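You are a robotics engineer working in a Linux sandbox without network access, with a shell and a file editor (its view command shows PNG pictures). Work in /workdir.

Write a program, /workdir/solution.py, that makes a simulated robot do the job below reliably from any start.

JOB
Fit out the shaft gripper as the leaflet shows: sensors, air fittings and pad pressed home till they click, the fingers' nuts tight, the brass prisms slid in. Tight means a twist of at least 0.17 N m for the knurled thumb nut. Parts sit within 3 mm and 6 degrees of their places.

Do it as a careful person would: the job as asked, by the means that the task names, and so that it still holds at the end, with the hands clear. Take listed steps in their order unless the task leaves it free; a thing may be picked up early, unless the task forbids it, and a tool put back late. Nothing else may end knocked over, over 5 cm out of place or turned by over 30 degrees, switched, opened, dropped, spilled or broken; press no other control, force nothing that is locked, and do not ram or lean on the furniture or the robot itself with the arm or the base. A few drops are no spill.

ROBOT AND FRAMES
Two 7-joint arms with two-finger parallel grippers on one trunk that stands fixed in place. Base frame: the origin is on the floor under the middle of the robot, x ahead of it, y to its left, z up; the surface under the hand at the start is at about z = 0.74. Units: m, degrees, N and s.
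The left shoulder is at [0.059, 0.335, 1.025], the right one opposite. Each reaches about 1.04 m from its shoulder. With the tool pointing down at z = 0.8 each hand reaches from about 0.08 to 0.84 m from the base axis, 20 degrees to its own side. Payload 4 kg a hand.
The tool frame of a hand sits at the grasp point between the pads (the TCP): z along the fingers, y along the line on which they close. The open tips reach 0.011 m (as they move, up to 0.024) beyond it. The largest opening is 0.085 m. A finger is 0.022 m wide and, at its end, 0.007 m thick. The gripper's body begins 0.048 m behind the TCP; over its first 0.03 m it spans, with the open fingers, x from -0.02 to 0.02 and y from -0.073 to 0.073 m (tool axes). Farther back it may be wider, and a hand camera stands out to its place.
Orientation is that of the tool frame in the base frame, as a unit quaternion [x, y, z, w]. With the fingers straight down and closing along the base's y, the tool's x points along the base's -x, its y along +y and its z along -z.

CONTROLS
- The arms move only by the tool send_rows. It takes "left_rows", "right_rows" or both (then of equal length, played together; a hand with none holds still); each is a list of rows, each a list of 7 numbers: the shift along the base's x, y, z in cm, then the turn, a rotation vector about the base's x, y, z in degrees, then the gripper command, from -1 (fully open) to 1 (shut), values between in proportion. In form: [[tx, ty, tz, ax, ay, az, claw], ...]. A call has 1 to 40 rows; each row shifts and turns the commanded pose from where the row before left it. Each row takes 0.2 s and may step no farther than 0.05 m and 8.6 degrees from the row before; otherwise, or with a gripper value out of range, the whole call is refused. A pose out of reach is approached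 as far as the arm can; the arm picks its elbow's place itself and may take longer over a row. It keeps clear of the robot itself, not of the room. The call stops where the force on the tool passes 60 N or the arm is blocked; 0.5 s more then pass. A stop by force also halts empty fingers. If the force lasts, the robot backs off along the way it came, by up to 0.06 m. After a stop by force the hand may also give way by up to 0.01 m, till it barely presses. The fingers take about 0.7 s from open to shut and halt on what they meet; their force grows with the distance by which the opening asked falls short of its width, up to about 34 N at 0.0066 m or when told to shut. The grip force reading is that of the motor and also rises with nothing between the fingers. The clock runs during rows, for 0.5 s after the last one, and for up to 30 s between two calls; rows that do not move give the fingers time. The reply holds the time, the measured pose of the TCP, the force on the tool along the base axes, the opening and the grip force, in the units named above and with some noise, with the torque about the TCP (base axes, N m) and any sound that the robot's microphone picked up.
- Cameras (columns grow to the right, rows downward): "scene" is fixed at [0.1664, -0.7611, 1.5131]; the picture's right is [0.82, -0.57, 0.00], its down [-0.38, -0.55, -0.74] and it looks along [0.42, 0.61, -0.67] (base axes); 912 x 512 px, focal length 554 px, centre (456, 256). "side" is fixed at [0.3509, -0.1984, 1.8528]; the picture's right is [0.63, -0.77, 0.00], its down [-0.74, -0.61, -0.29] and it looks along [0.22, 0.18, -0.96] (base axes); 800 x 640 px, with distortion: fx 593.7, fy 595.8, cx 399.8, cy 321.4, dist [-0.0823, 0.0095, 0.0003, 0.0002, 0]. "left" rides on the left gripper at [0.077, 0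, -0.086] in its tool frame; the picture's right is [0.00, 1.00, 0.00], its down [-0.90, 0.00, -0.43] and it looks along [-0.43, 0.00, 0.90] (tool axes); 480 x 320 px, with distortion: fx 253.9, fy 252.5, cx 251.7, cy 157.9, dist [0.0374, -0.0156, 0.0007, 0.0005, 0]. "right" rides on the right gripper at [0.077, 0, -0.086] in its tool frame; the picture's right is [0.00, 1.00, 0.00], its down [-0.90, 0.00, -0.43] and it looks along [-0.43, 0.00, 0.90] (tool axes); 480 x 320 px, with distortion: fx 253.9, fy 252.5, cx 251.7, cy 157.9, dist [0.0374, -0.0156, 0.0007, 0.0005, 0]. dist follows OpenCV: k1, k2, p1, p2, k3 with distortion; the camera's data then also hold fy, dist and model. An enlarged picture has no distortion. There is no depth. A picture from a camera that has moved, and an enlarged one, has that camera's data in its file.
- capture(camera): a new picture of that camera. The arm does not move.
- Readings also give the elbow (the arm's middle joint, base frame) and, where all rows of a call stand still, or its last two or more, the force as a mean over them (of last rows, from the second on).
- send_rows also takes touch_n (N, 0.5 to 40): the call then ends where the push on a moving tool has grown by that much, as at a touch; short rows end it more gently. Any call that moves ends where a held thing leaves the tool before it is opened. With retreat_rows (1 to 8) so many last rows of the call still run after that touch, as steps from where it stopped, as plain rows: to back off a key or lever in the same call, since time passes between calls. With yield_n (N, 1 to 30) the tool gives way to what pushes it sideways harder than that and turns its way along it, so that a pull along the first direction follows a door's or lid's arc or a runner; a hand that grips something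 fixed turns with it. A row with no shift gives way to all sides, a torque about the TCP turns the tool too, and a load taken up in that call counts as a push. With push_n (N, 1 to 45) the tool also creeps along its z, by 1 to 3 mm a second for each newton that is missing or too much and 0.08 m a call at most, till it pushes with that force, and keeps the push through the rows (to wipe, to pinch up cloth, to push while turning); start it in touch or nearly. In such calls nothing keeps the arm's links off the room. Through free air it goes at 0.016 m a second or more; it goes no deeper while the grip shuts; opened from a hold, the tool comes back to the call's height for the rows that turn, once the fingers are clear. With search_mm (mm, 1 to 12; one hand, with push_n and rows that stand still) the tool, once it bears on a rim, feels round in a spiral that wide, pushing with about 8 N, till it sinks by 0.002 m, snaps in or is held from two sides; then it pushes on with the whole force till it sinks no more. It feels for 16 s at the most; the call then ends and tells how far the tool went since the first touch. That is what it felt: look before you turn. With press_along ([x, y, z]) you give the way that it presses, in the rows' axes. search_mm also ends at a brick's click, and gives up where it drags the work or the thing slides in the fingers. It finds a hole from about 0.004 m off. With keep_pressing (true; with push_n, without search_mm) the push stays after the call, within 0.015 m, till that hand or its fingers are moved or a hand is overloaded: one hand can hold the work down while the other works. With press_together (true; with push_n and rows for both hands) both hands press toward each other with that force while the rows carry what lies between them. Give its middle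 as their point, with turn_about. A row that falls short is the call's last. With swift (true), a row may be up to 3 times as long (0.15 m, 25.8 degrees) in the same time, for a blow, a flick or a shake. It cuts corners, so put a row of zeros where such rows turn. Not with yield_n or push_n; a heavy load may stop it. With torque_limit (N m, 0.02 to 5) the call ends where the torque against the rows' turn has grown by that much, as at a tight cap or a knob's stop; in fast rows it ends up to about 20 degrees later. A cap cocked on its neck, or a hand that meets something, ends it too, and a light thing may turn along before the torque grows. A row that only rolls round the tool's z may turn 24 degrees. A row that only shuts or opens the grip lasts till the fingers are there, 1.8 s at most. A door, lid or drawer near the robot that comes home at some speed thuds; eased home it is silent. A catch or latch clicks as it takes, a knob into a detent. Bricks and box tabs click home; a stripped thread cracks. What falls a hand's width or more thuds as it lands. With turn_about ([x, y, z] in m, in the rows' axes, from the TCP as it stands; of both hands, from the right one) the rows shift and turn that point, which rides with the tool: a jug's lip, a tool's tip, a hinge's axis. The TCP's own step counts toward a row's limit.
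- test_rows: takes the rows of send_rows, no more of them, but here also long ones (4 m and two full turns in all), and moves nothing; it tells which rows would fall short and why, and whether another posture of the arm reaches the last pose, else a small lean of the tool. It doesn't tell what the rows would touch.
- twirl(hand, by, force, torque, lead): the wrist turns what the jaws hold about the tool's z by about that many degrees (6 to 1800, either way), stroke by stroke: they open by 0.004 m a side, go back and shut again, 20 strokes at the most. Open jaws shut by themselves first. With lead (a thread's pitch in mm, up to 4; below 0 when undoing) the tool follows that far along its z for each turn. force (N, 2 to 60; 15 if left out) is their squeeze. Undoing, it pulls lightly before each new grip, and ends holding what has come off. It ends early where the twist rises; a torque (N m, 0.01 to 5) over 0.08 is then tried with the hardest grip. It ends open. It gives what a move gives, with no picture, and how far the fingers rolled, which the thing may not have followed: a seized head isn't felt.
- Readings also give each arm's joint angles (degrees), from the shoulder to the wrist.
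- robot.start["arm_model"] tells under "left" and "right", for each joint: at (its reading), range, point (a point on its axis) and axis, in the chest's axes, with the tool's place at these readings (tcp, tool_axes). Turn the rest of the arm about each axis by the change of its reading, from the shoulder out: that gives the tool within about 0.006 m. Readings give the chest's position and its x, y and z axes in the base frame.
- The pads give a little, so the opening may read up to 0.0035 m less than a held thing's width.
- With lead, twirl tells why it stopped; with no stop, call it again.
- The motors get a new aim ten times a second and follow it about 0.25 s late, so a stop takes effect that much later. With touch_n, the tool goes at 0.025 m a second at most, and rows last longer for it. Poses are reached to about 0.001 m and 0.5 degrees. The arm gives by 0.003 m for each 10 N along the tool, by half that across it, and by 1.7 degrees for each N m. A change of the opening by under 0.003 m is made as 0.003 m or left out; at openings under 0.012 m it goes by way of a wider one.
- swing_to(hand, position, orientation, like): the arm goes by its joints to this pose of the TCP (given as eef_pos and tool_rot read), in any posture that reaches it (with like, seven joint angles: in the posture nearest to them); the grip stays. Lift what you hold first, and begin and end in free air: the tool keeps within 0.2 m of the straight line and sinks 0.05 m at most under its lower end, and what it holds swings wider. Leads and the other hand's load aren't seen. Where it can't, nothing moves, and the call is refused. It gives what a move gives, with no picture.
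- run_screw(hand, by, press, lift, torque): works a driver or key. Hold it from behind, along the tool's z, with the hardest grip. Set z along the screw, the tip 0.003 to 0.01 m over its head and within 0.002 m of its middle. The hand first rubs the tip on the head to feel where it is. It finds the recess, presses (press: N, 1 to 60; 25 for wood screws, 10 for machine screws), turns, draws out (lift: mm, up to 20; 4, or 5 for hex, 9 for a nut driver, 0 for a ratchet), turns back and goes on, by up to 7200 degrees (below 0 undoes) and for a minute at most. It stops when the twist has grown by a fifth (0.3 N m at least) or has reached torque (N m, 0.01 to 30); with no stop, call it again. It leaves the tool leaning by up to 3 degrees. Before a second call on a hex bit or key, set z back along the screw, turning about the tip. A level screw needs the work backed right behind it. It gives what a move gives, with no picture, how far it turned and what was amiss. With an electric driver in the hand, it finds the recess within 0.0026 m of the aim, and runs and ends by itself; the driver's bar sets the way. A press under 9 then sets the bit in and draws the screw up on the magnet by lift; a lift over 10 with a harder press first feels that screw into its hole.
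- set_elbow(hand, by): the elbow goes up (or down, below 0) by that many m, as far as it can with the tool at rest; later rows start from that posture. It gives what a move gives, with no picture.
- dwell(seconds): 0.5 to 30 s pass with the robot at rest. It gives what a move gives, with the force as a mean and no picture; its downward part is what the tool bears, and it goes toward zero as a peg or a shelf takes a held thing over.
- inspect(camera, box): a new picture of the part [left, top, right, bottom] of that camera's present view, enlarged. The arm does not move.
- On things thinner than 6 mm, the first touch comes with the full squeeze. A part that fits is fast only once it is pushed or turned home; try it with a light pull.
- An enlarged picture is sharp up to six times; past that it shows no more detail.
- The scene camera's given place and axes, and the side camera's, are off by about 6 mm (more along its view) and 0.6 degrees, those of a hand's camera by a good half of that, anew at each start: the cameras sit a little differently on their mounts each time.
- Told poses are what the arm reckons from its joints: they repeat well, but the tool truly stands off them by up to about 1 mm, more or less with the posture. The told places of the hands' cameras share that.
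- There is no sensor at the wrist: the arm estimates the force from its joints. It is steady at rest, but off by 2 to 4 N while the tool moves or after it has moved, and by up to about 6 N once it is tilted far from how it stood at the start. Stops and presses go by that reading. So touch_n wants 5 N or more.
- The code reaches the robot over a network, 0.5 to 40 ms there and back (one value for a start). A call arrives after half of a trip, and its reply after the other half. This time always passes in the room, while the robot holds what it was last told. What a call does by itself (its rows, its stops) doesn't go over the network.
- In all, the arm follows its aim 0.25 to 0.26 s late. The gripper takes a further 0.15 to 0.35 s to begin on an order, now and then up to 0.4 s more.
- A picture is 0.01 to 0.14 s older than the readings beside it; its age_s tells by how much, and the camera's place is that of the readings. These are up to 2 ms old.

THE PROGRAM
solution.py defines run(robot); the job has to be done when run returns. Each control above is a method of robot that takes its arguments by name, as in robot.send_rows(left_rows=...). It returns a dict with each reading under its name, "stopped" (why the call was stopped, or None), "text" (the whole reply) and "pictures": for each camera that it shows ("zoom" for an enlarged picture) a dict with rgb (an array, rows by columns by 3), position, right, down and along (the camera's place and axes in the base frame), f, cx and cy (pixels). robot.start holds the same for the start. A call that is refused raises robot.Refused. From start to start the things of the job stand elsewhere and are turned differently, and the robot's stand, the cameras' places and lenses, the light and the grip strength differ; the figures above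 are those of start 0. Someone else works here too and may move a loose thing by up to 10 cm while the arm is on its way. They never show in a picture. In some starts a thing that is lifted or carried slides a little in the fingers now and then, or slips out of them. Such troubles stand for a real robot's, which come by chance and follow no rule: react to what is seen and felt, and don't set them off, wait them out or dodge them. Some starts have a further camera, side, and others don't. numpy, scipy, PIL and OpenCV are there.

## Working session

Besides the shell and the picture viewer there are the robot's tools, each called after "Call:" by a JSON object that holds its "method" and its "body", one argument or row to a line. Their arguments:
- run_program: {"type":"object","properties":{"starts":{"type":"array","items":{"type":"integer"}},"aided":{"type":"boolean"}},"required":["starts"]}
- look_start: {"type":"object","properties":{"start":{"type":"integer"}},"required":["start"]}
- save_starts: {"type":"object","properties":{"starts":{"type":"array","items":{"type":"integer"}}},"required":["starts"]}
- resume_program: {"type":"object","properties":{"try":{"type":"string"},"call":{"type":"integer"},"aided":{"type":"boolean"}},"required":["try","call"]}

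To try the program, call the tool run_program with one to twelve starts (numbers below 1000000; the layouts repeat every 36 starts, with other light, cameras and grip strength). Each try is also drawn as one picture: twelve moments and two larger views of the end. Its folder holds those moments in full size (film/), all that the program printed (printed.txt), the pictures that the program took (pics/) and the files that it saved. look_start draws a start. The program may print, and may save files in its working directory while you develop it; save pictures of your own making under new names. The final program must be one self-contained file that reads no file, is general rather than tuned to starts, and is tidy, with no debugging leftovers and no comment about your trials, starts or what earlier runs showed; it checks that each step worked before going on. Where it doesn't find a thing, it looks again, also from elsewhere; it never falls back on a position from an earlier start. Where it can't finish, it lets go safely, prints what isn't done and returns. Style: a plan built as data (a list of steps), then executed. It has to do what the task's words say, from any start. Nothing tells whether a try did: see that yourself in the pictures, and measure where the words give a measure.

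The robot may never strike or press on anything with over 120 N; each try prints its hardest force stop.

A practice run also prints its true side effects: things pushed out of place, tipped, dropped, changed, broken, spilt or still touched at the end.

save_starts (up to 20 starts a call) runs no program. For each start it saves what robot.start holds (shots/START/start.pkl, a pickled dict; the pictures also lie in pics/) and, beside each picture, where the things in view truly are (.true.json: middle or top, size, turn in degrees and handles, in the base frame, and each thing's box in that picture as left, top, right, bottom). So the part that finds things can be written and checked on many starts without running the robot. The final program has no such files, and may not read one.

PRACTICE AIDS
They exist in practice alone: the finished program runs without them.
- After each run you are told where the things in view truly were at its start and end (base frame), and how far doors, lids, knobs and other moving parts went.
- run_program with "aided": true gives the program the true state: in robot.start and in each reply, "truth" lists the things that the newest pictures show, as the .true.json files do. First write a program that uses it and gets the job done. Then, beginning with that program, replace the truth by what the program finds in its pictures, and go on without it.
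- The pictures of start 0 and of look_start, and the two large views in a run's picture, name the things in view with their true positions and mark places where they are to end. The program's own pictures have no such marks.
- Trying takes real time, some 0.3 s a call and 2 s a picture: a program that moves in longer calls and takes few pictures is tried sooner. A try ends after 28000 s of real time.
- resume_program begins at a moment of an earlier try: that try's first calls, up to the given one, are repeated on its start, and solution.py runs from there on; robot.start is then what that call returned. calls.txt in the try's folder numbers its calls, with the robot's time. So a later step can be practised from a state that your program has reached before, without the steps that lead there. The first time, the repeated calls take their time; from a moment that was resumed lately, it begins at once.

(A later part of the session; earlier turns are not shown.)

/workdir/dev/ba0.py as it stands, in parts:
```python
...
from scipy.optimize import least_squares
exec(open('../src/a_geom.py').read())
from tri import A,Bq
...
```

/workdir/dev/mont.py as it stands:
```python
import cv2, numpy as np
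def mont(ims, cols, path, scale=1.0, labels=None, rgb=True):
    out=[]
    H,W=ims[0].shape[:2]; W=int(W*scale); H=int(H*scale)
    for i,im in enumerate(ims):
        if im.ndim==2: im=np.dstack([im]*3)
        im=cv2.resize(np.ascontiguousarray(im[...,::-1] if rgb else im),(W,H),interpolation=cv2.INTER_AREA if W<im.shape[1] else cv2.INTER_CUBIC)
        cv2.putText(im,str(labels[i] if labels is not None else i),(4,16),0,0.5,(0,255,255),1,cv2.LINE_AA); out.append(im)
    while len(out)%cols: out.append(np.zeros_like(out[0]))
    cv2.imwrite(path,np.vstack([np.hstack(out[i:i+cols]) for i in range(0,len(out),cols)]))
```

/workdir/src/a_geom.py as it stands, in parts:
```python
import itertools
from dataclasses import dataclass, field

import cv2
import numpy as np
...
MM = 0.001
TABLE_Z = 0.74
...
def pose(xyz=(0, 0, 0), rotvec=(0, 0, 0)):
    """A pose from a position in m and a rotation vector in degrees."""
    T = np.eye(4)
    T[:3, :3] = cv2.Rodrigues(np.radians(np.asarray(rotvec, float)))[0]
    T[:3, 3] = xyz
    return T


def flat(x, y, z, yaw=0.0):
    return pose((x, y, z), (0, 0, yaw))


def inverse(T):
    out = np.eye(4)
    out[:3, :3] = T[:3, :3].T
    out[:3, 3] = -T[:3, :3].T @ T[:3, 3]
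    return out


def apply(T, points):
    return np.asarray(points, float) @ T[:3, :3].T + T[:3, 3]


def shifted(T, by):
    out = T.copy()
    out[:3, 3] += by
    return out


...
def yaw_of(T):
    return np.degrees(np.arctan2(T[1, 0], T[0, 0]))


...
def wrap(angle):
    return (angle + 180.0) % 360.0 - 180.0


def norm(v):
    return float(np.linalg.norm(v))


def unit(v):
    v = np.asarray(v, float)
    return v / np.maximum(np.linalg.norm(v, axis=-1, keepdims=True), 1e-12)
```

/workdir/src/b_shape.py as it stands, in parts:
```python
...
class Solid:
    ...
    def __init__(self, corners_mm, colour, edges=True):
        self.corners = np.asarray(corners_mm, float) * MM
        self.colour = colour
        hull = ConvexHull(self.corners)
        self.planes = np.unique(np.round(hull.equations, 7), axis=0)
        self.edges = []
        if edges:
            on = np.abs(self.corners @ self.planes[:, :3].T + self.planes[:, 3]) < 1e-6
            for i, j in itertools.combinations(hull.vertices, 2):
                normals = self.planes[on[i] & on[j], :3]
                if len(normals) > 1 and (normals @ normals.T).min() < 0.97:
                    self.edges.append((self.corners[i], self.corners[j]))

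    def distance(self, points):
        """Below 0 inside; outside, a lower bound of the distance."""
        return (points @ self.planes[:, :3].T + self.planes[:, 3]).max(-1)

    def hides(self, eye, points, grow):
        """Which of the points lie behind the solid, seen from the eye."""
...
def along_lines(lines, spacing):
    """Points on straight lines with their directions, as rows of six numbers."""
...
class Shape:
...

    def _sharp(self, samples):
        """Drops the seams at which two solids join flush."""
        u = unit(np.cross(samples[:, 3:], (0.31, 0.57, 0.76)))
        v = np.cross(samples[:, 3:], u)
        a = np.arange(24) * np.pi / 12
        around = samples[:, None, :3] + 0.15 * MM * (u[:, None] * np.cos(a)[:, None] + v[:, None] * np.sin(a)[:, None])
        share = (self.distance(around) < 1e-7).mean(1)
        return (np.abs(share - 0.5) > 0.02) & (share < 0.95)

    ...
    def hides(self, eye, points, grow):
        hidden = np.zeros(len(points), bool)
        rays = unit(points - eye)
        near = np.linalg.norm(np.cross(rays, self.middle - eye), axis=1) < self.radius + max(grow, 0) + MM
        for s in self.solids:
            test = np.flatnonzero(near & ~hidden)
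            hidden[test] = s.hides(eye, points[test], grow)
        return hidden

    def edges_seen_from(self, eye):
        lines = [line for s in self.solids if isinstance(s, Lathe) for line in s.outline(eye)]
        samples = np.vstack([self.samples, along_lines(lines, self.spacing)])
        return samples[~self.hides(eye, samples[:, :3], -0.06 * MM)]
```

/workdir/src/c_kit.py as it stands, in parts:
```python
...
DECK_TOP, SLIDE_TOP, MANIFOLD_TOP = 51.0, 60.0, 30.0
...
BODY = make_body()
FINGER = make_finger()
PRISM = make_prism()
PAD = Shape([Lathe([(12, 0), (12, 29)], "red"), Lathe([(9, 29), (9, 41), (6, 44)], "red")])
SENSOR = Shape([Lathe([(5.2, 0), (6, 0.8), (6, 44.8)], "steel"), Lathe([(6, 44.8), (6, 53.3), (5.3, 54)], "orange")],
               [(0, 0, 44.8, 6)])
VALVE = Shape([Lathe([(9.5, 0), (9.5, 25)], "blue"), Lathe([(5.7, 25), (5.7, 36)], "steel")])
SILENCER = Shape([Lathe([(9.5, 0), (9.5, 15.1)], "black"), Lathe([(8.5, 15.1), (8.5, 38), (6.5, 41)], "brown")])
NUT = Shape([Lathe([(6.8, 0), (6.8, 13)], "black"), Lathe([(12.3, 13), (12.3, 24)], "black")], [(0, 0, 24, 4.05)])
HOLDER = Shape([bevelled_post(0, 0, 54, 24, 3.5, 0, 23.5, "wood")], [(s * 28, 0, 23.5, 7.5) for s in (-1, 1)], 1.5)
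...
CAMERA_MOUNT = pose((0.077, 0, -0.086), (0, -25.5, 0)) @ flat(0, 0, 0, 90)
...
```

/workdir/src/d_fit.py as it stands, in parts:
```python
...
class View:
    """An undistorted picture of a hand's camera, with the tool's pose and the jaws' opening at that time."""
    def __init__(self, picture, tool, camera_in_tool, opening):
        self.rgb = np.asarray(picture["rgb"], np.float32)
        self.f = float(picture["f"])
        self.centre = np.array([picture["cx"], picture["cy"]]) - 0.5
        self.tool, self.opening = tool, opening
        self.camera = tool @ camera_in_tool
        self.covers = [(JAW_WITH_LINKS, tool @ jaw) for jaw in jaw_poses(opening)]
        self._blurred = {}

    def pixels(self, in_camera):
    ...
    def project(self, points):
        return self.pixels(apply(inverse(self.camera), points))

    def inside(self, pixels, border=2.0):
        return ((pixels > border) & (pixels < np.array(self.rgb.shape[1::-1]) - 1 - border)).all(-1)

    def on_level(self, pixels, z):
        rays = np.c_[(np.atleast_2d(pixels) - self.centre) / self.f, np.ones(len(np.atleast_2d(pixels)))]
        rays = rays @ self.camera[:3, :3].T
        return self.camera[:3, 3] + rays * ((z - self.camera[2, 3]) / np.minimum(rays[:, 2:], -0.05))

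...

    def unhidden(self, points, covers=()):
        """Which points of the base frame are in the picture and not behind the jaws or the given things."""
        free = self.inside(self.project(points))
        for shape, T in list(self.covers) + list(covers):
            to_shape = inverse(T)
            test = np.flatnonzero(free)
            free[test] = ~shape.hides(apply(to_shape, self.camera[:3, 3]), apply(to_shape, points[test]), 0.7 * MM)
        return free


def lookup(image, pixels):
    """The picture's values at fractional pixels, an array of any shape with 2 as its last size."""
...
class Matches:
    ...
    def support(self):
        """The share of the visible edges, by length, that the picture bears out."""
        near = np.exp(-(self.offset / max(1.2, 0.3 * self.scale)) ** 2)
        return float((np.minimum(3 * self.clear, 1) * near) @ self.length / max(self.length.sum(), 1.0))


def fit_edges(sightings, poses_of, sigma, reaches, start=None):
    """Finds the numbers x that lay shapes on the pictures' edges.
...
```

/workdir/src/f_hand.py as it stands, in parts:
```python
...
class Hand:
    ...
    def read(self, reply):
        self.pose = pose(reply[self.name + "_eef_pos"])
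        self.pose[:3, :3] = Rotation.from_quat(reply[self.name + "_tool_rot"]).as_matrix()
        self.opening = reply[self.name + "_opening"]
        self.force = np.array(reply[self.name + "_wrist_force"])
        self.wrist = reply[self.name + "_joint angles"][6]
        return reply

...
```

View /workdir/v/a.png

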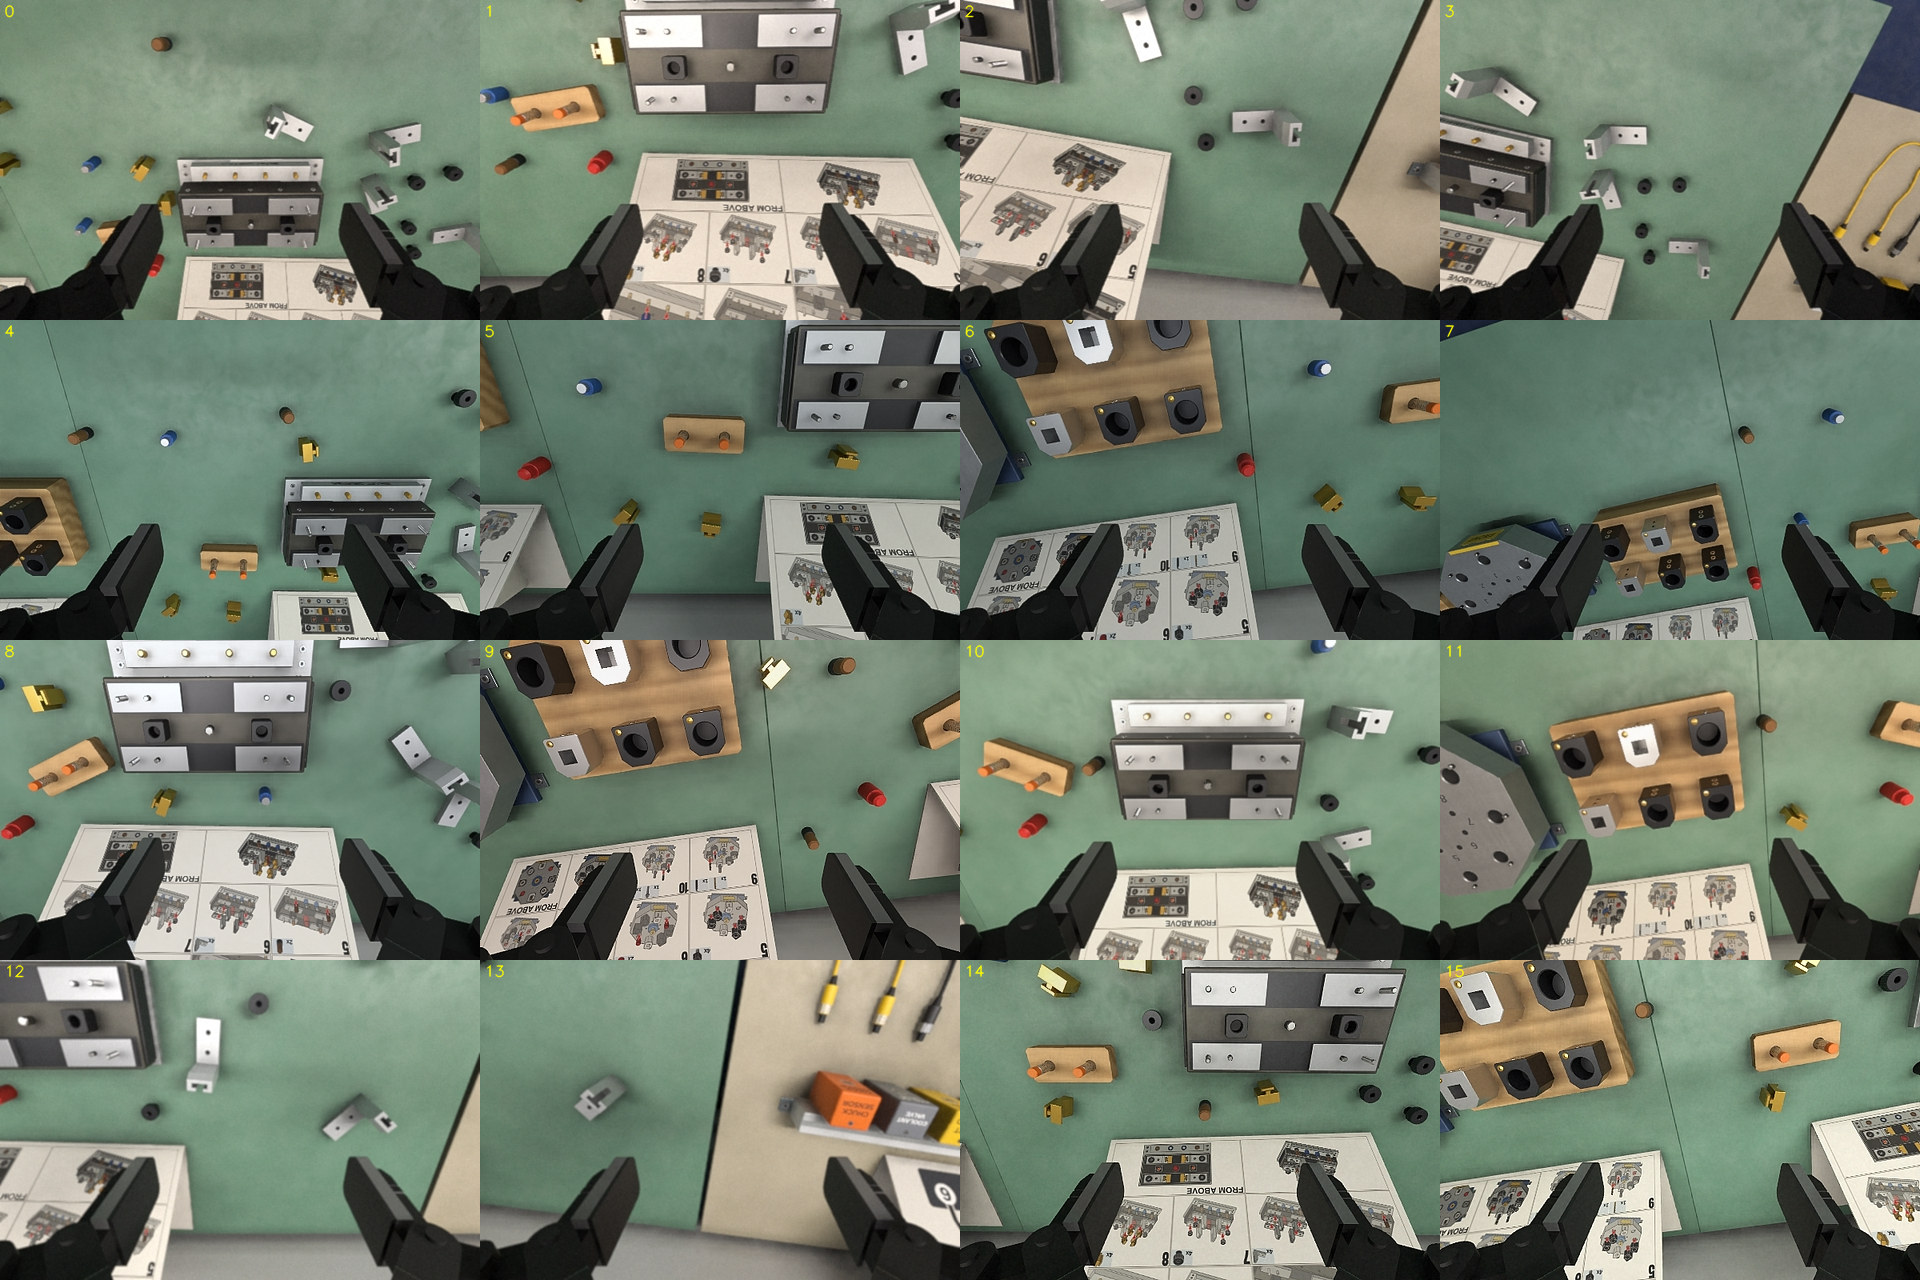

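```bash
cd /workdir/src; python3 - <<'EOF'
s=open('b_shape.py').read()
s=s.replace('''        self.edges = []
        if edges:''','''        self.triangles, self.facing = self.corners[hull.simplices], hull.equations[:, :3]
        self.edges = []
        if edges:''')
s=s.replace('''    def distance(self, points):
        """Below 0''','''    def skin(self, spacing):
        """Points spread over the surface with their normals, as rows of six numbers."""
        a, b, c = self.triangles.transpose(1, 0, 2)
        area = np.cumsum(np.linalg.norm(np.cross(b - a, c - a), axis=1)) / 2
        which = np.searchsorted(area, np.arange(spacing ** 2 / 2, area[-1], spacing ** 2))
        uv = np.outer(np.arange(1, len(which) + 1), (0.7549, 0.5698)) % 1
        uv = np.where(uv.sum(1, keepdims=True) > 1, 1 - uv, uv)
        return np.c_[a[which] + uv[:, :1] * (b - a)[which] + uv[:, 1:] * (c - a)[which], self.facing[which]]

    def distance(self, points):
        """Below 0''')
s=s.replace('''    def _sharp(self''','''    @cached_property
    def skin(self):
        """Points on the outer surface with their normals, and the colour at each."""
        patches = [s.skin(3 * self.spacing) for s in self.solids]
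        rows = np.vstack(patches)
        colours = np.repeat([s.colour for s in self.solids], [len(p) for p in patches])
        outer = self.distance(rows[:, :3] + 0.2 * MM * rows[:, 3:]) > 0
        return rows[outer], colours[outer]

    def skin_seen_from(self, eye):
        rows, colours = self.skin
        seen = (unit(eye - rows[:, :3]) * rows[:, 3:]).sum(1) > 0.2
        seen[seen] = ~self.hides(eye, rows[seen, :3], -0.06 * MM)
        return rows[seen], colours[seen]

    def _sharp(self''')
open('b_shape.py','w').write(s)
s=open('a_geom.py').read()
s=s.replace("from dataclasses import dataclass, field\n","from dataclasses import dataclass\nfrom functools import cached_property\n")
open('a_geom.py','w').write(s)
EOF
cat > e_find.py <<'EOF'


# ---------------------------------------------------------------- finding things in a picture

def ramp(value, zero, one):
    return np.clip((value - zero) / (one - zero), 0, 1)


def colour_maps(view):
    """For each colour of the kit, how well each pixel has it (0 to 1)."""
    if view.maps is None:
        rgb = cv2.GaussianBlur(view.rgb, (0, 0), 0.7)
        hue, sat, value = cv2.split(cv2.cvtColor(rgb / 255, cv2.COLOR_RGB2HSV))
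        greenness = (rgb[..., 1] - rgb[..., 0]) / (rgb[..., 1] + 10)

        def tint(low, high, saturation):
            off = np.abs(wrap(hue - (low + high) / 2)) - (high - low) / 2
            return ramp(off, 5, 0) * ramp(sat, saturation - 0.1, saturation) * ramp(value, 0.08, 0.14)

        green = tint(85, 190, 0.12) * ramp(greenness, 0.04, 0.1)
        light = value / (np.median(value[green > 0.5]) if (green > 0.5).mean() > 0.1 else 0.55)
        plain = ramp(sat * value, 0.2, 0.12)
        view.maps = {
            "green": green,
            "red": tint(-22, 9, 0.42),
            "orange": tint(12, 32, 0.45) * ramp(light, 0.5, 0.7),
            "brown": tint(10, 40, 0.3) * ramp(light, 1.6, 1.3),
            "wood": tint(20, 45, 0.25),
            "brass": np.maximum(tint(37, 75, 0.32), ramp(value, 0.88, 0.96)),
            "blue": tint(200, 245, 0.4),
            "black": plain * np.maximum(ramp(light, 0.42, 0.3), ramp(light, 0.85, 0.7) * ramp(greenness, 0.12, 0.06)),
            "metal": plain * ramp(light, 0.6, 0.8) * ramp(greenness, 0.11, 0.06)}
    return view.maps


def coloured_spots(view, shape, T, covers=()):
    """Pixels at which a shape should show a telling colour, and those colours. Upright metal mirrors the bench."""
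    rows, colours = shape.skin_seen_from(apply(inverse(T), view.camera[:3, 3]))
    points = apply(T, rows[:, :3])
    telling = (colours != "steel") & ((colours != "metal") | (rows[:, 3:] @ T[2, :3] > 0.8))
    telling &= view.unhidden(points, covers)
    return view.project(points[telling]), colours[telling]


def colour_agreement(view, shape, T, covers=()):
    pixels, colours = coloured_spots(view, shape, T, covers)
    maps = colour_maps(view)
    return (sum(lookup(maps[c], pixels[colours == c]).sum() for c in set(colours)) + 1) / (len(colours) + 2)


def blobs(view, colour, z, smallest, largest):
    """Where patches of a colour are, taken at height z; sizes are areas in m^2."""
    mask = (colour_maps(view)[colour] > 0.5) & ~view.covered()
    count, _, stats, middles = cv2.connectedComponentsWithStats(mask.astype(np.uint8))
    places = view.on_level(middles[1:], z) if count > 1 else np.zeros((0, 3))
    areas = stats[1:, cv2.CC_STAT_AREA] * (apply(inverse(view.camera), places)[:, 2] / view.f) ** 2
    order = np.argsort(-areas)
    return places[order][(areas[order] > smallest) & (areas[order] < largest)]


class Matcher:
    """Slides a shape's outline and colours over a picture, shrunk to about a pixel a millimetre at one place."""

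    def __init__(self, view, place, radius, pixel=MM):
        self.view = view
        per_metre = view.f / max(apply(inverse(view.camera), place)[2], 0.05)
        self.shrink = min(1.0, 1 / (per_metre * pixel))
        self.span = max(1, int(radius * per_metre * self.shrink))
        rgb = cv2.GaussianBlur(self._small(view.rgb), (0, 0), 0.6)
        gy, gx = np.gradient(rgb, axis=(0, 1)) / (rgb.mean(2, keepdims=True) + 60)
        xx, xy, yy = (gx * gx).sum(2), (gx * gy).sum(2), (gy * gy).sum(2)
        strength, angle = ramp(np.sqrt(xx + yy), 0.02, 0.09), 0.5 * np.arctan2(2 * xy, xx - yy)
        self.maps = {c: self._small(m) for c, m in colour_maps(view).items()}
        for k in range(12):
            response = (strength * np.cos(angle - k * np.pi / 12) ** 8).astype(np.float32)
            self.maps[k] = cv2.GaussianBlur(cv2.dilate(response, np.ones((3, 3))), (0, 0), 1.0)
        self.maps = {k: np.pad(m, self.span + 1) for k, m in self.maps.items()}

    def _small(self, image):
        return cv2.resize(np.float32(image), None, fx=self.shrink, fy=self.shrink, interpolation=cv2.INTER_AREA)

    def _slide(self, pixels, keys, count):
        total = np.zeros((2 * self.span + 1,) * 2, np.float32)
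        chosen = np.unique(np.linspace(0, len(keys) - 1, count).astype(int)) if len(keys) else []
        for i in chosen:
            u, v = ((pixels[i] + 0.5) * self.shrink).astype(int) + 1
            total += self.maps[keys[i]][v:v + len(total), u:u + len(total)]
        return total / max(len(chosen), count / 4)

    def best_shift(self, shape, T, covers=()):
        """How well the shape in this pose matches at best, and the pixel where its middle then is."""
        view = self.view
        samples = shape.edges_seen_from(apply(inverse(T), view.camera[:3, 3]), thin=3)
        samples = samples[view.unhidden(apply(T, samples[:, :3]), covers)]
        at = view.project(apply(T, samples[:, :3]))
        run = view.project(apply(T, samples[:, :3] + MM * samples[:, 3:])) - at
        directions = np.round(np.arctan2(run[:, 0], -run[:, 1]) * 12 / np.pi).astype(int) % 12
        score = self._slide(at, directions, 120) + 0.6 * self._slide(*coloured_spots(view, shape, T, covers), 60)
        v, u = np.unravel_index(score.argmax(), score.shape)
        return score[v, u] / 1.6, view.project(apply(T, shape.middle)) + (np.array([u, v]) - self.span) / self.shrink


@dataclass
class Found:
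    pose: np.ndarray
    support: float
    colour: float

    @property
    def score(self):
        return self.support * min(1.0, 0.3 + self.colour)


ON_BENCH = (0.01, 0.01, 0.0004, 0.01, 0.01, 8)
FREE = (0.005, 0.005, 0.005, 5, 5, 5)


def refine(views, shape, T, sigma, reaches, covers=(), axes=None):
    """Fits one thing to pictures. sigma: how far it may shift (m) and turn (degrees) along the given axes."""
    frame = pose(apply(T, shape.middle))
    if axes is not None:
        frame[:3, :3] = axes[:3, :3]
    in_frame = inverse(frame) @ T

    def moved(x):
        return frame @ pose(x[:3], x[3:]) @ in_frame

    x, matches = fit_edges([(v, shape, covers) for v in views],
                           lambda x: [inverse(v.camera) @ moved(x) for v in views], sigma, reaches)
    return Found(moved(x), float(np.mean([m.support() for m in matches])),
                 float(np.mean([colour_agreement(v, shape, moved(x), covers) for v in views])))


def recognise(view, shape, attitudes, place, radius, covers=(), sigma=ON_BENCH, keep=3, pixel=MM):
    """The best match of a shape near a place. attitudes are the poses it may have, apart from x and y."""
    sight = view.project(place)
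    if not view.inside(sight):
        return Found(np.eye(4), 0.0, 0.0)

    def put(T, pixel_of_middle):
        middle = apply(T, shape.middle)
        return shifted(T, view.on_level(pixel_of_middle, middle[2])[0] - middle)

    matcher = Matcher(view, place, radius, pixel)
    ranked = sorted(((*matcher.best_shift(shape, put(T, sight), covers), T) for T in attitudes), key=lambda r: -r[0])
    reaches = np.array([3, 2, 1.2, 0.8, 0.6]) * pixel / MM
    return max((refine([view], shape, put(T, at), sigma, reaches, covers) for _, at, T in ranked[:keep]),
               key=lambda found: found.score)


def all_round(T, step):
    return [flat(0, 0, 0, yaw) @ T for yaw in np.arange(0, 360, step)]


def spot_body(view):
    """Where the body's four bright slides on their dark deck show best: (how well, pose up to a half turn)."""
    cell, z = 0.004, TABLE_Z + SLIDE_TOP * MM
    xs, ys = np.arange(0.2, 1.1, cell), np.arange(-0.7, 0.7, cell)
    grid = np.stack([*np.meshgrid(xs, ys, indexing="ij"), np.full((len(xs), len(ys)), z)], axis=-1)
    maps, pixels = colour_maps(view), view.project(grid)
    contrast = (maps["metal"] - maps["black"]) * ~view.covered()
    plan_view = np.float32(lookup(np.float32(contrast), pixels) * view.inside(pixels))
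    local = np.stack(np.meshgrid(*[np.arange(-34, 35) * cell] * 2, [0], indexing="ij"), axis=-1)[:, :, 0]
    best = (-1.0, None)
    for yaw in range(-90, 90, 3):
        x, y = np.abs(apply(flat(0, 0, 0, -yaw), local) / MM).transpose(2, 0, 1)[:2]
        pattern = np.float32(2.0 * ((x > 20) & (x < 52) & (y > 30) & (y < 112)) - ((x < 58) & (y < 118)))
        _, score, _, (j, i) = cv2.minMaxLoc(cv2.matchTemplate(plan_view, pattern, cv2.TM_CCORR))
        score /= np.abs(pattern).sum()
        if score > best[0]:
            best = (score, flat(xs[i + 34], ys[j + 34], TABLE_Z, yaw))
    return best
EOF
python3 - <<'EOF'
s=open('b_shape.py').read()
s=s.replace("def edges_seen_from(self, eye):","def edges_seen_from(self, eye, thin=1):").replace("along_lines(lines, self.spacing)])\n        return","along_lines(lines, self.spacing)])[::thin]\n        return")
s=s.replace('''        for s in self.solids:
            test = np.flatnonzero(near & ~hidden)
''','''        for s in self.solids if near.any() else ():
            test = np.flatnonzero(near & ~hidden)
''')
open('b_shape.py','w').write(s)
s=open('d_fit.py').read()
s=s.replace("        self._blurred = {}\n","        self.maps = None\n        self._blurred = {}\n")
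s=s.replace('''    def unhidden(self''','''    def covered(self):
        """The pixels that the jaws and the other known things take up."""
        mask = np.zeros(self.rgb.shape[:2], np.uint8)
        for shape, T in self.covers:
            for solid in shape.solids:
                outline = cv2.convexHull(np.round(self.project(apply(T, solid.corners))).astype(np.int32))
                cv2.fillConvexPoly(mask, outline, 1)
        return cv2.dilate(mask, np.ones((5, 5))) > 0

    def unhidden(self''')
open('d_fit.py','w').write(s)
EOF
cd ../dev; cat > lib.py <<'EOF'
import os
os.environ['OMP_NUM_THREADS']=os.environ['OPENBLAS_NUM_THREADS']='1'
import pickle, time, glob, json, sys
exec(compile(''.join(open(f).read() for f in sorted(glob.glob('/workdir/src/[a-y]_*.py'))),'all','exec'))
from mont import mont
np.set_printoptions(suppress=True,linewidth=200,precision=3)
def draw(view,items,scale=1,covers=()):
    im=np.ascontiguousarray(view.rgb.astype(np.uint8)); im=cv2.resize(im,None,fx=scale,fy=scale,interpolation=cv2.INTER_CUBIC)
    for shape,T in items:
        s=shape.edges_seen_from(apply(inverse(T),view.camera[:3,3])); P=apply(T,s[:,:3]); P=P[view.unhidden(P,covers)]; p=(view.project(P)+.5)*scale-.5
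        for u,v in np.round(p).astype(int):
            if 0<=u<im.shape[1] and 0<=v<im.shape[0]: im[v,u]=(255,0,255)
    return im
def truth(s):
    seen={}
    for f in glob.glob(f'/workdir/shots/{s}/pics/*.true.json'):
        for t in json.load(open(f))['things']: seen[(t['name'],tuple(t['centre']))]=t
    return list(seen.values())
EOF
cat > t_find.py <<'EOF'
from lib import *
K={'pad':(PAD,'red',360,.015,1e-4),'valve':(VALVE,'blue',360,.015,6e-5),'silencer':(SILENCER,'brown',360,.02,1e-4),'nut':(NUT,'black',360,.015,2e-4),'prism':(PRISM,'brass',10,.018,2.5e-4),'finger':(FINGER,'metal',6,.05,2e-4),'holder':(HOLDER,'wood',6,.02,2e-3),'sensor':(SENSOR,'orange',360,.03,5e-5)}
for run in sys.argv[1:]:
    L=pickle.load(open(f'../runs/008_start{run}/log.pkl','rb')); V=[View(l[1],l[2],CAMERA_MOUNT,l[3]) for l in L]
    t=time.time(); sb=[spot_body(v) for v in V[::5]]; print(run,np.round([s[0] for s in sb],2),time.time()-t)
    i=np.argmax([s[0] for s in sb]); F=[refine([V[5*i]],BODY,sb[i][1]@flat(0,0,0,a),(.01,.01,.004,.3,.3,4),(6,4,3,2,1.5)) for a in(0,180)]
    print('body',[round(f.score,2) for f in F],F[0].pose[:3,3],yaw_of(F[0].pose)); B=F[0].pose
    res={k:[] for k in K}
    for i in range(0,40,5):
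        for v in V[i:i+5]: v.covers.append((BODY,B))
        for k,(sh,col,step,rad,amin) in K.items():
            z0=.748 if k=='sensor' else .74
            for P in blobs(V[i],col,z0+sh.middle[2],amin,amin*25):
                if abs(P[1]-B[1,3])>.6 or P[0]>1.0: continue
                vs=[v for v in V[i+1:i+5] if v.inside(v.project(P),25)]
                if not vs: continue
                t=time.time(); f=recognise(vs[0],sh,all_round(flat(0,0,z0),step),P,rad); res[k].append((f,time.time()-t))
    tr=truth(int(run))
    for k,r in res.items():
        o=[]
        for f,t in sorted(r,key=lambda a:-a[0].score)[:16]:
            m=[q for q in tr if k in q['name'] and norm(np.array(q['centre'][:2])-f.pose[:2,3])<.015]
            o.append(f'{f.score:.2f}'+(('*' if k not in('prism','finger') or abs(wrap(yaw_of(f.pose)-m[0]['yaw']))<3 else '?') if m else ''))
        print('  ',k,len(r),round(sum(t for f,t in r),1),'s',' '.join(o))
EOF
python3 t_find.py 1 2 3 > o1.txt & python3 t_find.py 6 9 11; wait; cat o1.txt
```

```text
6 [0.48 0.41 0.1  0.11 0.78 0.49 0.21 0.43] 1.0229430198669434
body [0.79, 0.63] [ 0.629 -0.131  0.739] 0.17913336694485746
   pad 5 0.8 s 0.86 0.84 0.83 0.82 0.81
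   valve 7 0.7 s 0.90 0.89* 0.89 0.88* 0.87* 0.86 0.84
   silencer 17 1.9 s 0.85 0.84* 0.84 0.42 0.41 0.37 0.35 0.34 0.28 0.27 0.26 0.23 0.23 0.22 0.19 0.16
   nut 50 5.5 s 0.84* 0.82* 0.81* 0.81* 0.81* 0.80* 0.80* 0.80* 0.79* 0.78* 0.78* 0.77* 0.77* 0.77* 0.74* 0.72
   prism 28 7.8 s 0.88* 0.87* 0.80* 0.79* 0.79* 0.78* 0.73* 0.73* 0.72* 0.48 0.40 0.40 0.39 0.32 0.31 0.27
   finger 16 6.5 s 0.88* 0.84* 0.80* 0.77* 0.74* 0.74* 0.74* 0.74* 0.73* 0.72* 0.70* 0.64* 0.57 0.51 0.11 0.09
   holder 5 1.3 s 0.89 0.83 0.75 0.40 0.34
   sensor 15 1.2 s 0.74* 0.74* 0.73* 0.72* 0.72* 0.71* 0.71* 0.71* 0.53 0.53 0.49 0.35 0.32 0.19 0.18
9 [0.56 0.28 0.15 0.15 0.62 0.56 0.18 0.21] 0.6746077537536621
body [0.82, 0.63] [ 0.632 -0.028  0.739] -0.11311385622939218
   pad 2 0.2 s 0.90 0.89
   valve 4 0.4 s 0.87 0.87* 0.86 0.82*
   silencer 31 3.5 s 0.88* 0.87 0.84 0.80* 0.50 0.50 0.44 0.42 0.39 0.38 0.36 0.36 0.34 0.30 0.29 0.29
   nut 49 5.4 s 0.87* 0.85* 0.85* 0.85* 0.84* 0.84* 0.84* 0.84* 0.83* 0.81* 0.80* 0.80* 0.80* 0.80* 0.79* 0.76*
   prism 34 10.2 s 0.93* 0.90* 0.88* 0.87* 0.86* 0.83* 0.83* 0.82* 0.80* 0.80* 0.79* 0.76* 0.64* 0.48 0.46 0.42
   finger 21 8.9 s 0.85* 0.84* 0.81* 0.79* 0.79* 0.79* 0.79* 0.78* 0.77* 0.74* 0.57 0.49 0.41 0.40 0.39 0.39
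   holder 6 1.9 s 0.84 0.80 0.76 0.35 0.32 0.30
   sensor 23 2.3 s 0.66* 0.66* 0.64 0.47 0.38 0.34 0.34 0.34 0.27 0.27 0.26 0.26 0.26 0.24 0.24 0.23
11 [0.71 0.2  0.13 0.36 0.48 0.52 0.16 0.24] 0.9436604976654053
body [0.72, 0.55] [0.632 0.068 0.738] -0.023153439353141937
   pad 3 0.4 s 0.87 0.87 0.81
   valve 7 0.8 s 0.93* 0.92 0.92* 0.90 0.89 0.84* 0.80
   silencer 19 2.3 s 0.86* 0.82 0.72* 0.71 0.51 0.37 0.36 0.30 0.29 0.29 0.26 0.24 0.22 0.20 0.17 0.17
   nut 54 6.3 s 0.80* 0.78* 0.78* 0.76 0.76* 0.75* 0.75* 0.73* 0.71* 0.70* 0.49 0.49 0.47 0.45 0.39 0.39
   prism 28 8.4 s 0.89* 0.88* 0.83* 0.81* 0.79* 0.79* 0.75* 0.71* 0.65* 0.56? 0.55 0.52 0.33 0.32 0.27 0.26
   finger 32 18.4 s 0.77* 0.72* 0.70* 0.61 0.56* 0.50 0.47 0.46 0.43 0.42 0.40 0.39 0.39 0.36 0.34 0.26
   holder 8 2.9 s 0.90 0.83 0.81 0.80 0.45 0.39 0.35 0.35
   sensor 35 3.7 s 0.73* 0.73* 0.73* 0.73* 0.71* 0.71* 0.71* 0.60 0.52 0.50 0.46 0.45 0.44 0.44 0.43 0.41
1 [0.77 0.37 0.18 0.45 0.46 0.43 0.16 0.22] 1.1323447227478027
body [0.77, 0.62] [0.633 0.123 0.74 ] 0.5527935212903614
   pad 4 0.6 s 0.82 0.80 0.64 0.63
   valve 7 0.9 s 0.87* 0.82 0.79 0.77 0.72 0.70* 0.70
   silencer 39 4.5 s 0.83 0.80* 0.75 0.74 0.70* 0.68 0.67 0.51 0.41 0.35 0.34 0.34 0.30 0.30 0.30 0.27
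   nut 51 5.5 s 0.82* 0.81* 0.81* 0.81* 0.80* 0.80* 0.80* 0.58 0.50 0.45 0.42 0.40 0.36 0.35 0.34 0.32
   prism 34 9.7 s 0.80* 0.77* 0.76* 0.75* 0.73* 0.73* 0.71* 0.71* 0.71* 0.68* 0.38 0.33 0.31 0.30 0.29 0.26
   finger 20 9.6 s 0.84* 0.82* 0.81* 0.80* 0.80* 0.80* 0.78* 0.78* 0.75* 0.74* 0.70* 0.68* 0.44 0.42 0.38 0.20
   holder 3 0.8 s 0.74 0.68 0.28
   sensor 24 2.3 s 0.61 0.52 0.48 0.48 0.33 0.31 0.31 0.31 0.31 0.30 0.30 0.30 0.30 0.29 0.28 0.26
2 [0.75 0.42 0.16 0.39 0.45 0.57 0.19 0.23] 0.784904956817627
body [0.8, 0.63] [0.632 0.072 0.74 ] 0.0027688828228797178
   pad 2 0.3 s 0.83 0.82
   valve 8 1.1 s 0.91 0.90 0.90* 0.86* 0.85 0.84* 0.82* 0.82*
   silencer 28 3.3 s 0.86 0.86 0.85* 0.80* 0.80* 0.47 0.44 0.41 0.40 0.37 0.34 0.31 0.30 0.30 0.30 0.29
   nut 59 6.5 s 0.86* 0.84* 0.83* 0.83* 0.82 0.82* 0.82* 0.82* 0.81* 0.81* 0.80* 0.61 0.51 0.48 0.47 0.47
   prism 26 8.3 s 0.90* 0.86* 0.85* 0.85* 0.83* 0.83* 0.81* 0.80* 0.79* 0.77* 0.75* 0.75* 0.75* 0.73* 0.73* 0.31
   finger 24 10.5 s 0.88* 0.85* 0.83* 0.83* 0.81* 0.81* 0.81* 0.81* 0.76* 0.71* 0.68* 0.53 0.49 0.48 0.48 0.46
   holder 4 1.6 s 0.77 0.72 0.50 0.33
   sensor 10 1.0 s 0.77* 0.74* 0.46 0.45 0.40 0.39 0.38 0.30 0.27 0.25
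3 [0.75 0.82 0.39 0.45 0.27 0.59 0.17 0.24] 1.1033711433410645
body [0.75, 0.58] [0.731 0.119 0.739] 0.21732330704403438
   pad 4 0.5 s 0.85 0.83 0.79 0.77
   valve 7 1.0 s 0.88 0.88* 0.86* 0.86 0.85 0.80* 0.09
   silencer 23 2.8 s 0.86* 0.85* 0.84 0.83* 0.83* 0.81 0.44 0.41 0.39 0.36 0.28 0.28 0.27 0.23 0.23 0.22
   nut 40 5.2 s 0.83* 0.82* 0.82* 0.82* 0.81* 0.81* 0.80* 0.80* 0.79* 0.78* 0.49 0.49 0.46 0.45 0.43 0.43
   prism 25 8.6 s 0.86* 0.84* 0.83* 0.83* 0.75* 0.74* 0.73* 0.72* 0.52 0.33 0.31 0.31 0.26 0.25 0.24 0.21
   finger 16 8.0 s 0.90* 0.85* 0.84* 0.82* 0.81* 0.79* 0.76* 0.75* 0.70* 0.50 0.42 0.10 0.10 0.09 0.09 0.08
   holder 4 1.1 s 0.82 0.74 0.51 0.27
   sensor 17 1.8 s 0.61 0.49 0.48 0.41 0.40 0.38 0.37 0.36 0.32 0.31 0.28 0.27 0.25 0.18 0.09 0.09
```

```bash
cd /workdir/dev; cat > t_lay.py <<'EOF'
from lib import *
out={}
for s in range(36):
    d=pickle.load(open(f'../shots/{s}/start.pkl','rb')); best=[]
    for h in('left','right'):
        T=pose(d[h+'_eef_pos']); T[:3,:3]=Rotation.from_quat(d[h+'_tool_rot']).as_matrix()
        v=View(d['pictures'][h],T,CAMERA_MOUNT,.0853); best.append((*spot_body(v),v))
    sc,B,v=max(best,key=lambda b:b[0]); B=refine([v],BODY,B,(.01,.01,.001,.3,.3,4),(6,4,3,2)).pose
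    out[s]=B
    dist=lambda p:[norm(np.array(p[:2])-(.059,.335*k)) for k in(1,-1)]
    far=[(t['name'].split()[-1],round(min(dist(t['centre'])),2)) for t in truth(s) if min(dist(t['centre']))>.71]
    print(s,round(sc,2),B[:2,3],round(yaw_of(B)),np.round(dist(B[:2,3]),2),far)
pickle.dump(out,open('bodies.pkl','wb'))
EOF
python3 t_lay.py
```

```text
0 0.76 [ 0.633 -0.125] 0 [0.74 0.61] [('nut', 0.8), ('nut', 0.77), ('silencer', 0.76)]
1 0.71 [0.634 0.12 ] 0 [0.61 0.73] []
2 0.69 [0.63  0.069] 0 [0.63 0.7 ] [('insert', 0.76), ('nut', 0.78)]
3 0.45 [0.729 0.12 ] 0 [0.7  0.81] [('finger', 0.8), ('finger', 0.75), ('insert', 0.77), ('nut', 0.88), ('nut', 0.72), ('sensor', 0.71), ('silencer', 0.72)]
4 0.54 [0.628 0.118] 0 [0.61 0.73] [('nut', 0.77)]
5 0.63 [0.629 0.071] 0 [0.63 0.7 ] []
6 0.7 [ 0.629 -0.13 ] 0 [0.74 0.61] [('finger', 0.72), ('nut', 0.77)]
7 0.63 [0.681 0.014] 0 [0.7  0.71] [('insert', 0.76), ('finger', 0.8), ('insert', 0.83), ('sensor', 0.72)]
8 0.75 [ 0.628 -0.03 ] 0 [0.68 0.65] [('finger', 0.85), ('finger', 0.72), ('nut', 0.74)]
9 0.72 [ 0.629 -0.031] 0 [0.68 0.65] [('insert', 0.73), ('nut', 0.72), ('silencer', 0.73)]
10 0.62 [ 0.632 -0.024] 0 [0.68 0.65] []
11 0.69 [0.631 0.073] 0 [0.63 0.7 ] [('insert', 0.82), ('finger', 0.72), ('insert', 0.73), ('insert', 0.78), ('nut', 0.71)]
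12 0.7 [0.633 0.071] 0 [0.63 0.7 ] [('finger', 0.8), ('nut', 0.73)]
13 0.51 [0.674 0.025] 0 [0.69 0.71] [('nut', 0.76), ('nut', 0.73), ('nut', 0.89), ('sensor', 0.72), ('sensor', 0.73)]
14 0.62 [ 0.679 -0.031] -1 [0.72 0.69] [('insert', 0.71), ('insert', 0.75), ('finger', 0.76), ('nut', 0.8), ('silencer', 0.8)]
15 0.61 [0.631 0.067] 0 [0.63 0.7 ] [('nut', 0.81)]
16 0.6 [0.678 0.017] 1 [0.7  0.71] [('finger', 0.81)]
17 0.66 [0.628 0.02 ] 0 [0.65 0.67] [('insert', 0.8), ('finger', 0.75), ('nut', 0.71)]
18 0.57 [0.633 0.074] 1 [0.63 0.71] [('insert', 0.75), ('insert', 0.84), ('nut', 0.8)]
19 0.64 [ 0.63  -0.032] 0 [0.68 0.65] [('finger', 0.81), ('insert', 0.8), ('nut', 0.74), ('valve', 0.74)]
20 0.64 [0.628 0.073] 0 [0.63 0.7 ] [('silencer', 0.72)]
21 0.77 [0.63  0.065] 0 [0.63 0.7 ] [('nut', 0.72)]
22 0.66 [ 0.631 -0.129] 0 [0.74 0.61] [('finger', 0.81), ('nut', 0.73)]
23 0.73 [0.628 0.07 ] 0 [0.63 0.7 ] [('nut', 0.73), ('sensor', 0.72)]
24 0.59 [ 0.627 -0.027] 0 [0.67 0.65] [('nut', 0.79)]
25 0.43 [0.682 0.024] 0 [0.7  0.72] [('finger', 0.71), ('nut', 0.8), ('sensor', 0.78), ('sensor', 0.75)]
26 0.67 [0.627 0.067] -1 [0.63 0.7 ] [('nut', 0.75)]
27 0.75 [ 0.625 -0.026] 1 [0.67 0.64] [('finger', 0.71), ('finger', 0.73)]
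28 0.66 [ 0.634 -0.027] 1 [0.68 0.65] [('finger', 0.73), ('nut', 0.75)]
29 0.73 [ 0.632 -0.033] 0 [0.68 0.65] [('finger', 0.75), ('insert', 0.76), ('finger', 0.77)]
30 0.6 [0.63  0.166] 0 [0.6  0.76] [('insert', 0.75)]
31 0.5 [0.681 0.028] 0 [0.69 0.72] [('finger', 0.72), ('nut', 0.77), ('nut', 0.71), ('valve', 0.86)]
32 0.57 [ 0.678 -0.081] 0 [0.75 0.67] [('nut', 0.74), ('valve', 0.78), ('silencer', 0.72)]
33 0.55 [0.675 0.02 ] -1 [0.69 0.71] [('insert', 0.75), ('finger', 0.77), ('nut', 0.72), ('sensor', 0.74), ('sensor', 0.72)]
34 0.61 [0.729 0.069] 0 [0.72 0.78] [('finger', 0.74), ('insert', 0.73), ('nut', 0.76), ('sensor', 0.73), ('sensor', 0.73)]
35 0.73 [0.63  0.068] 1 [0.63 0.7 ] [('insert', 0.75), ('nut', 0.72)]
```

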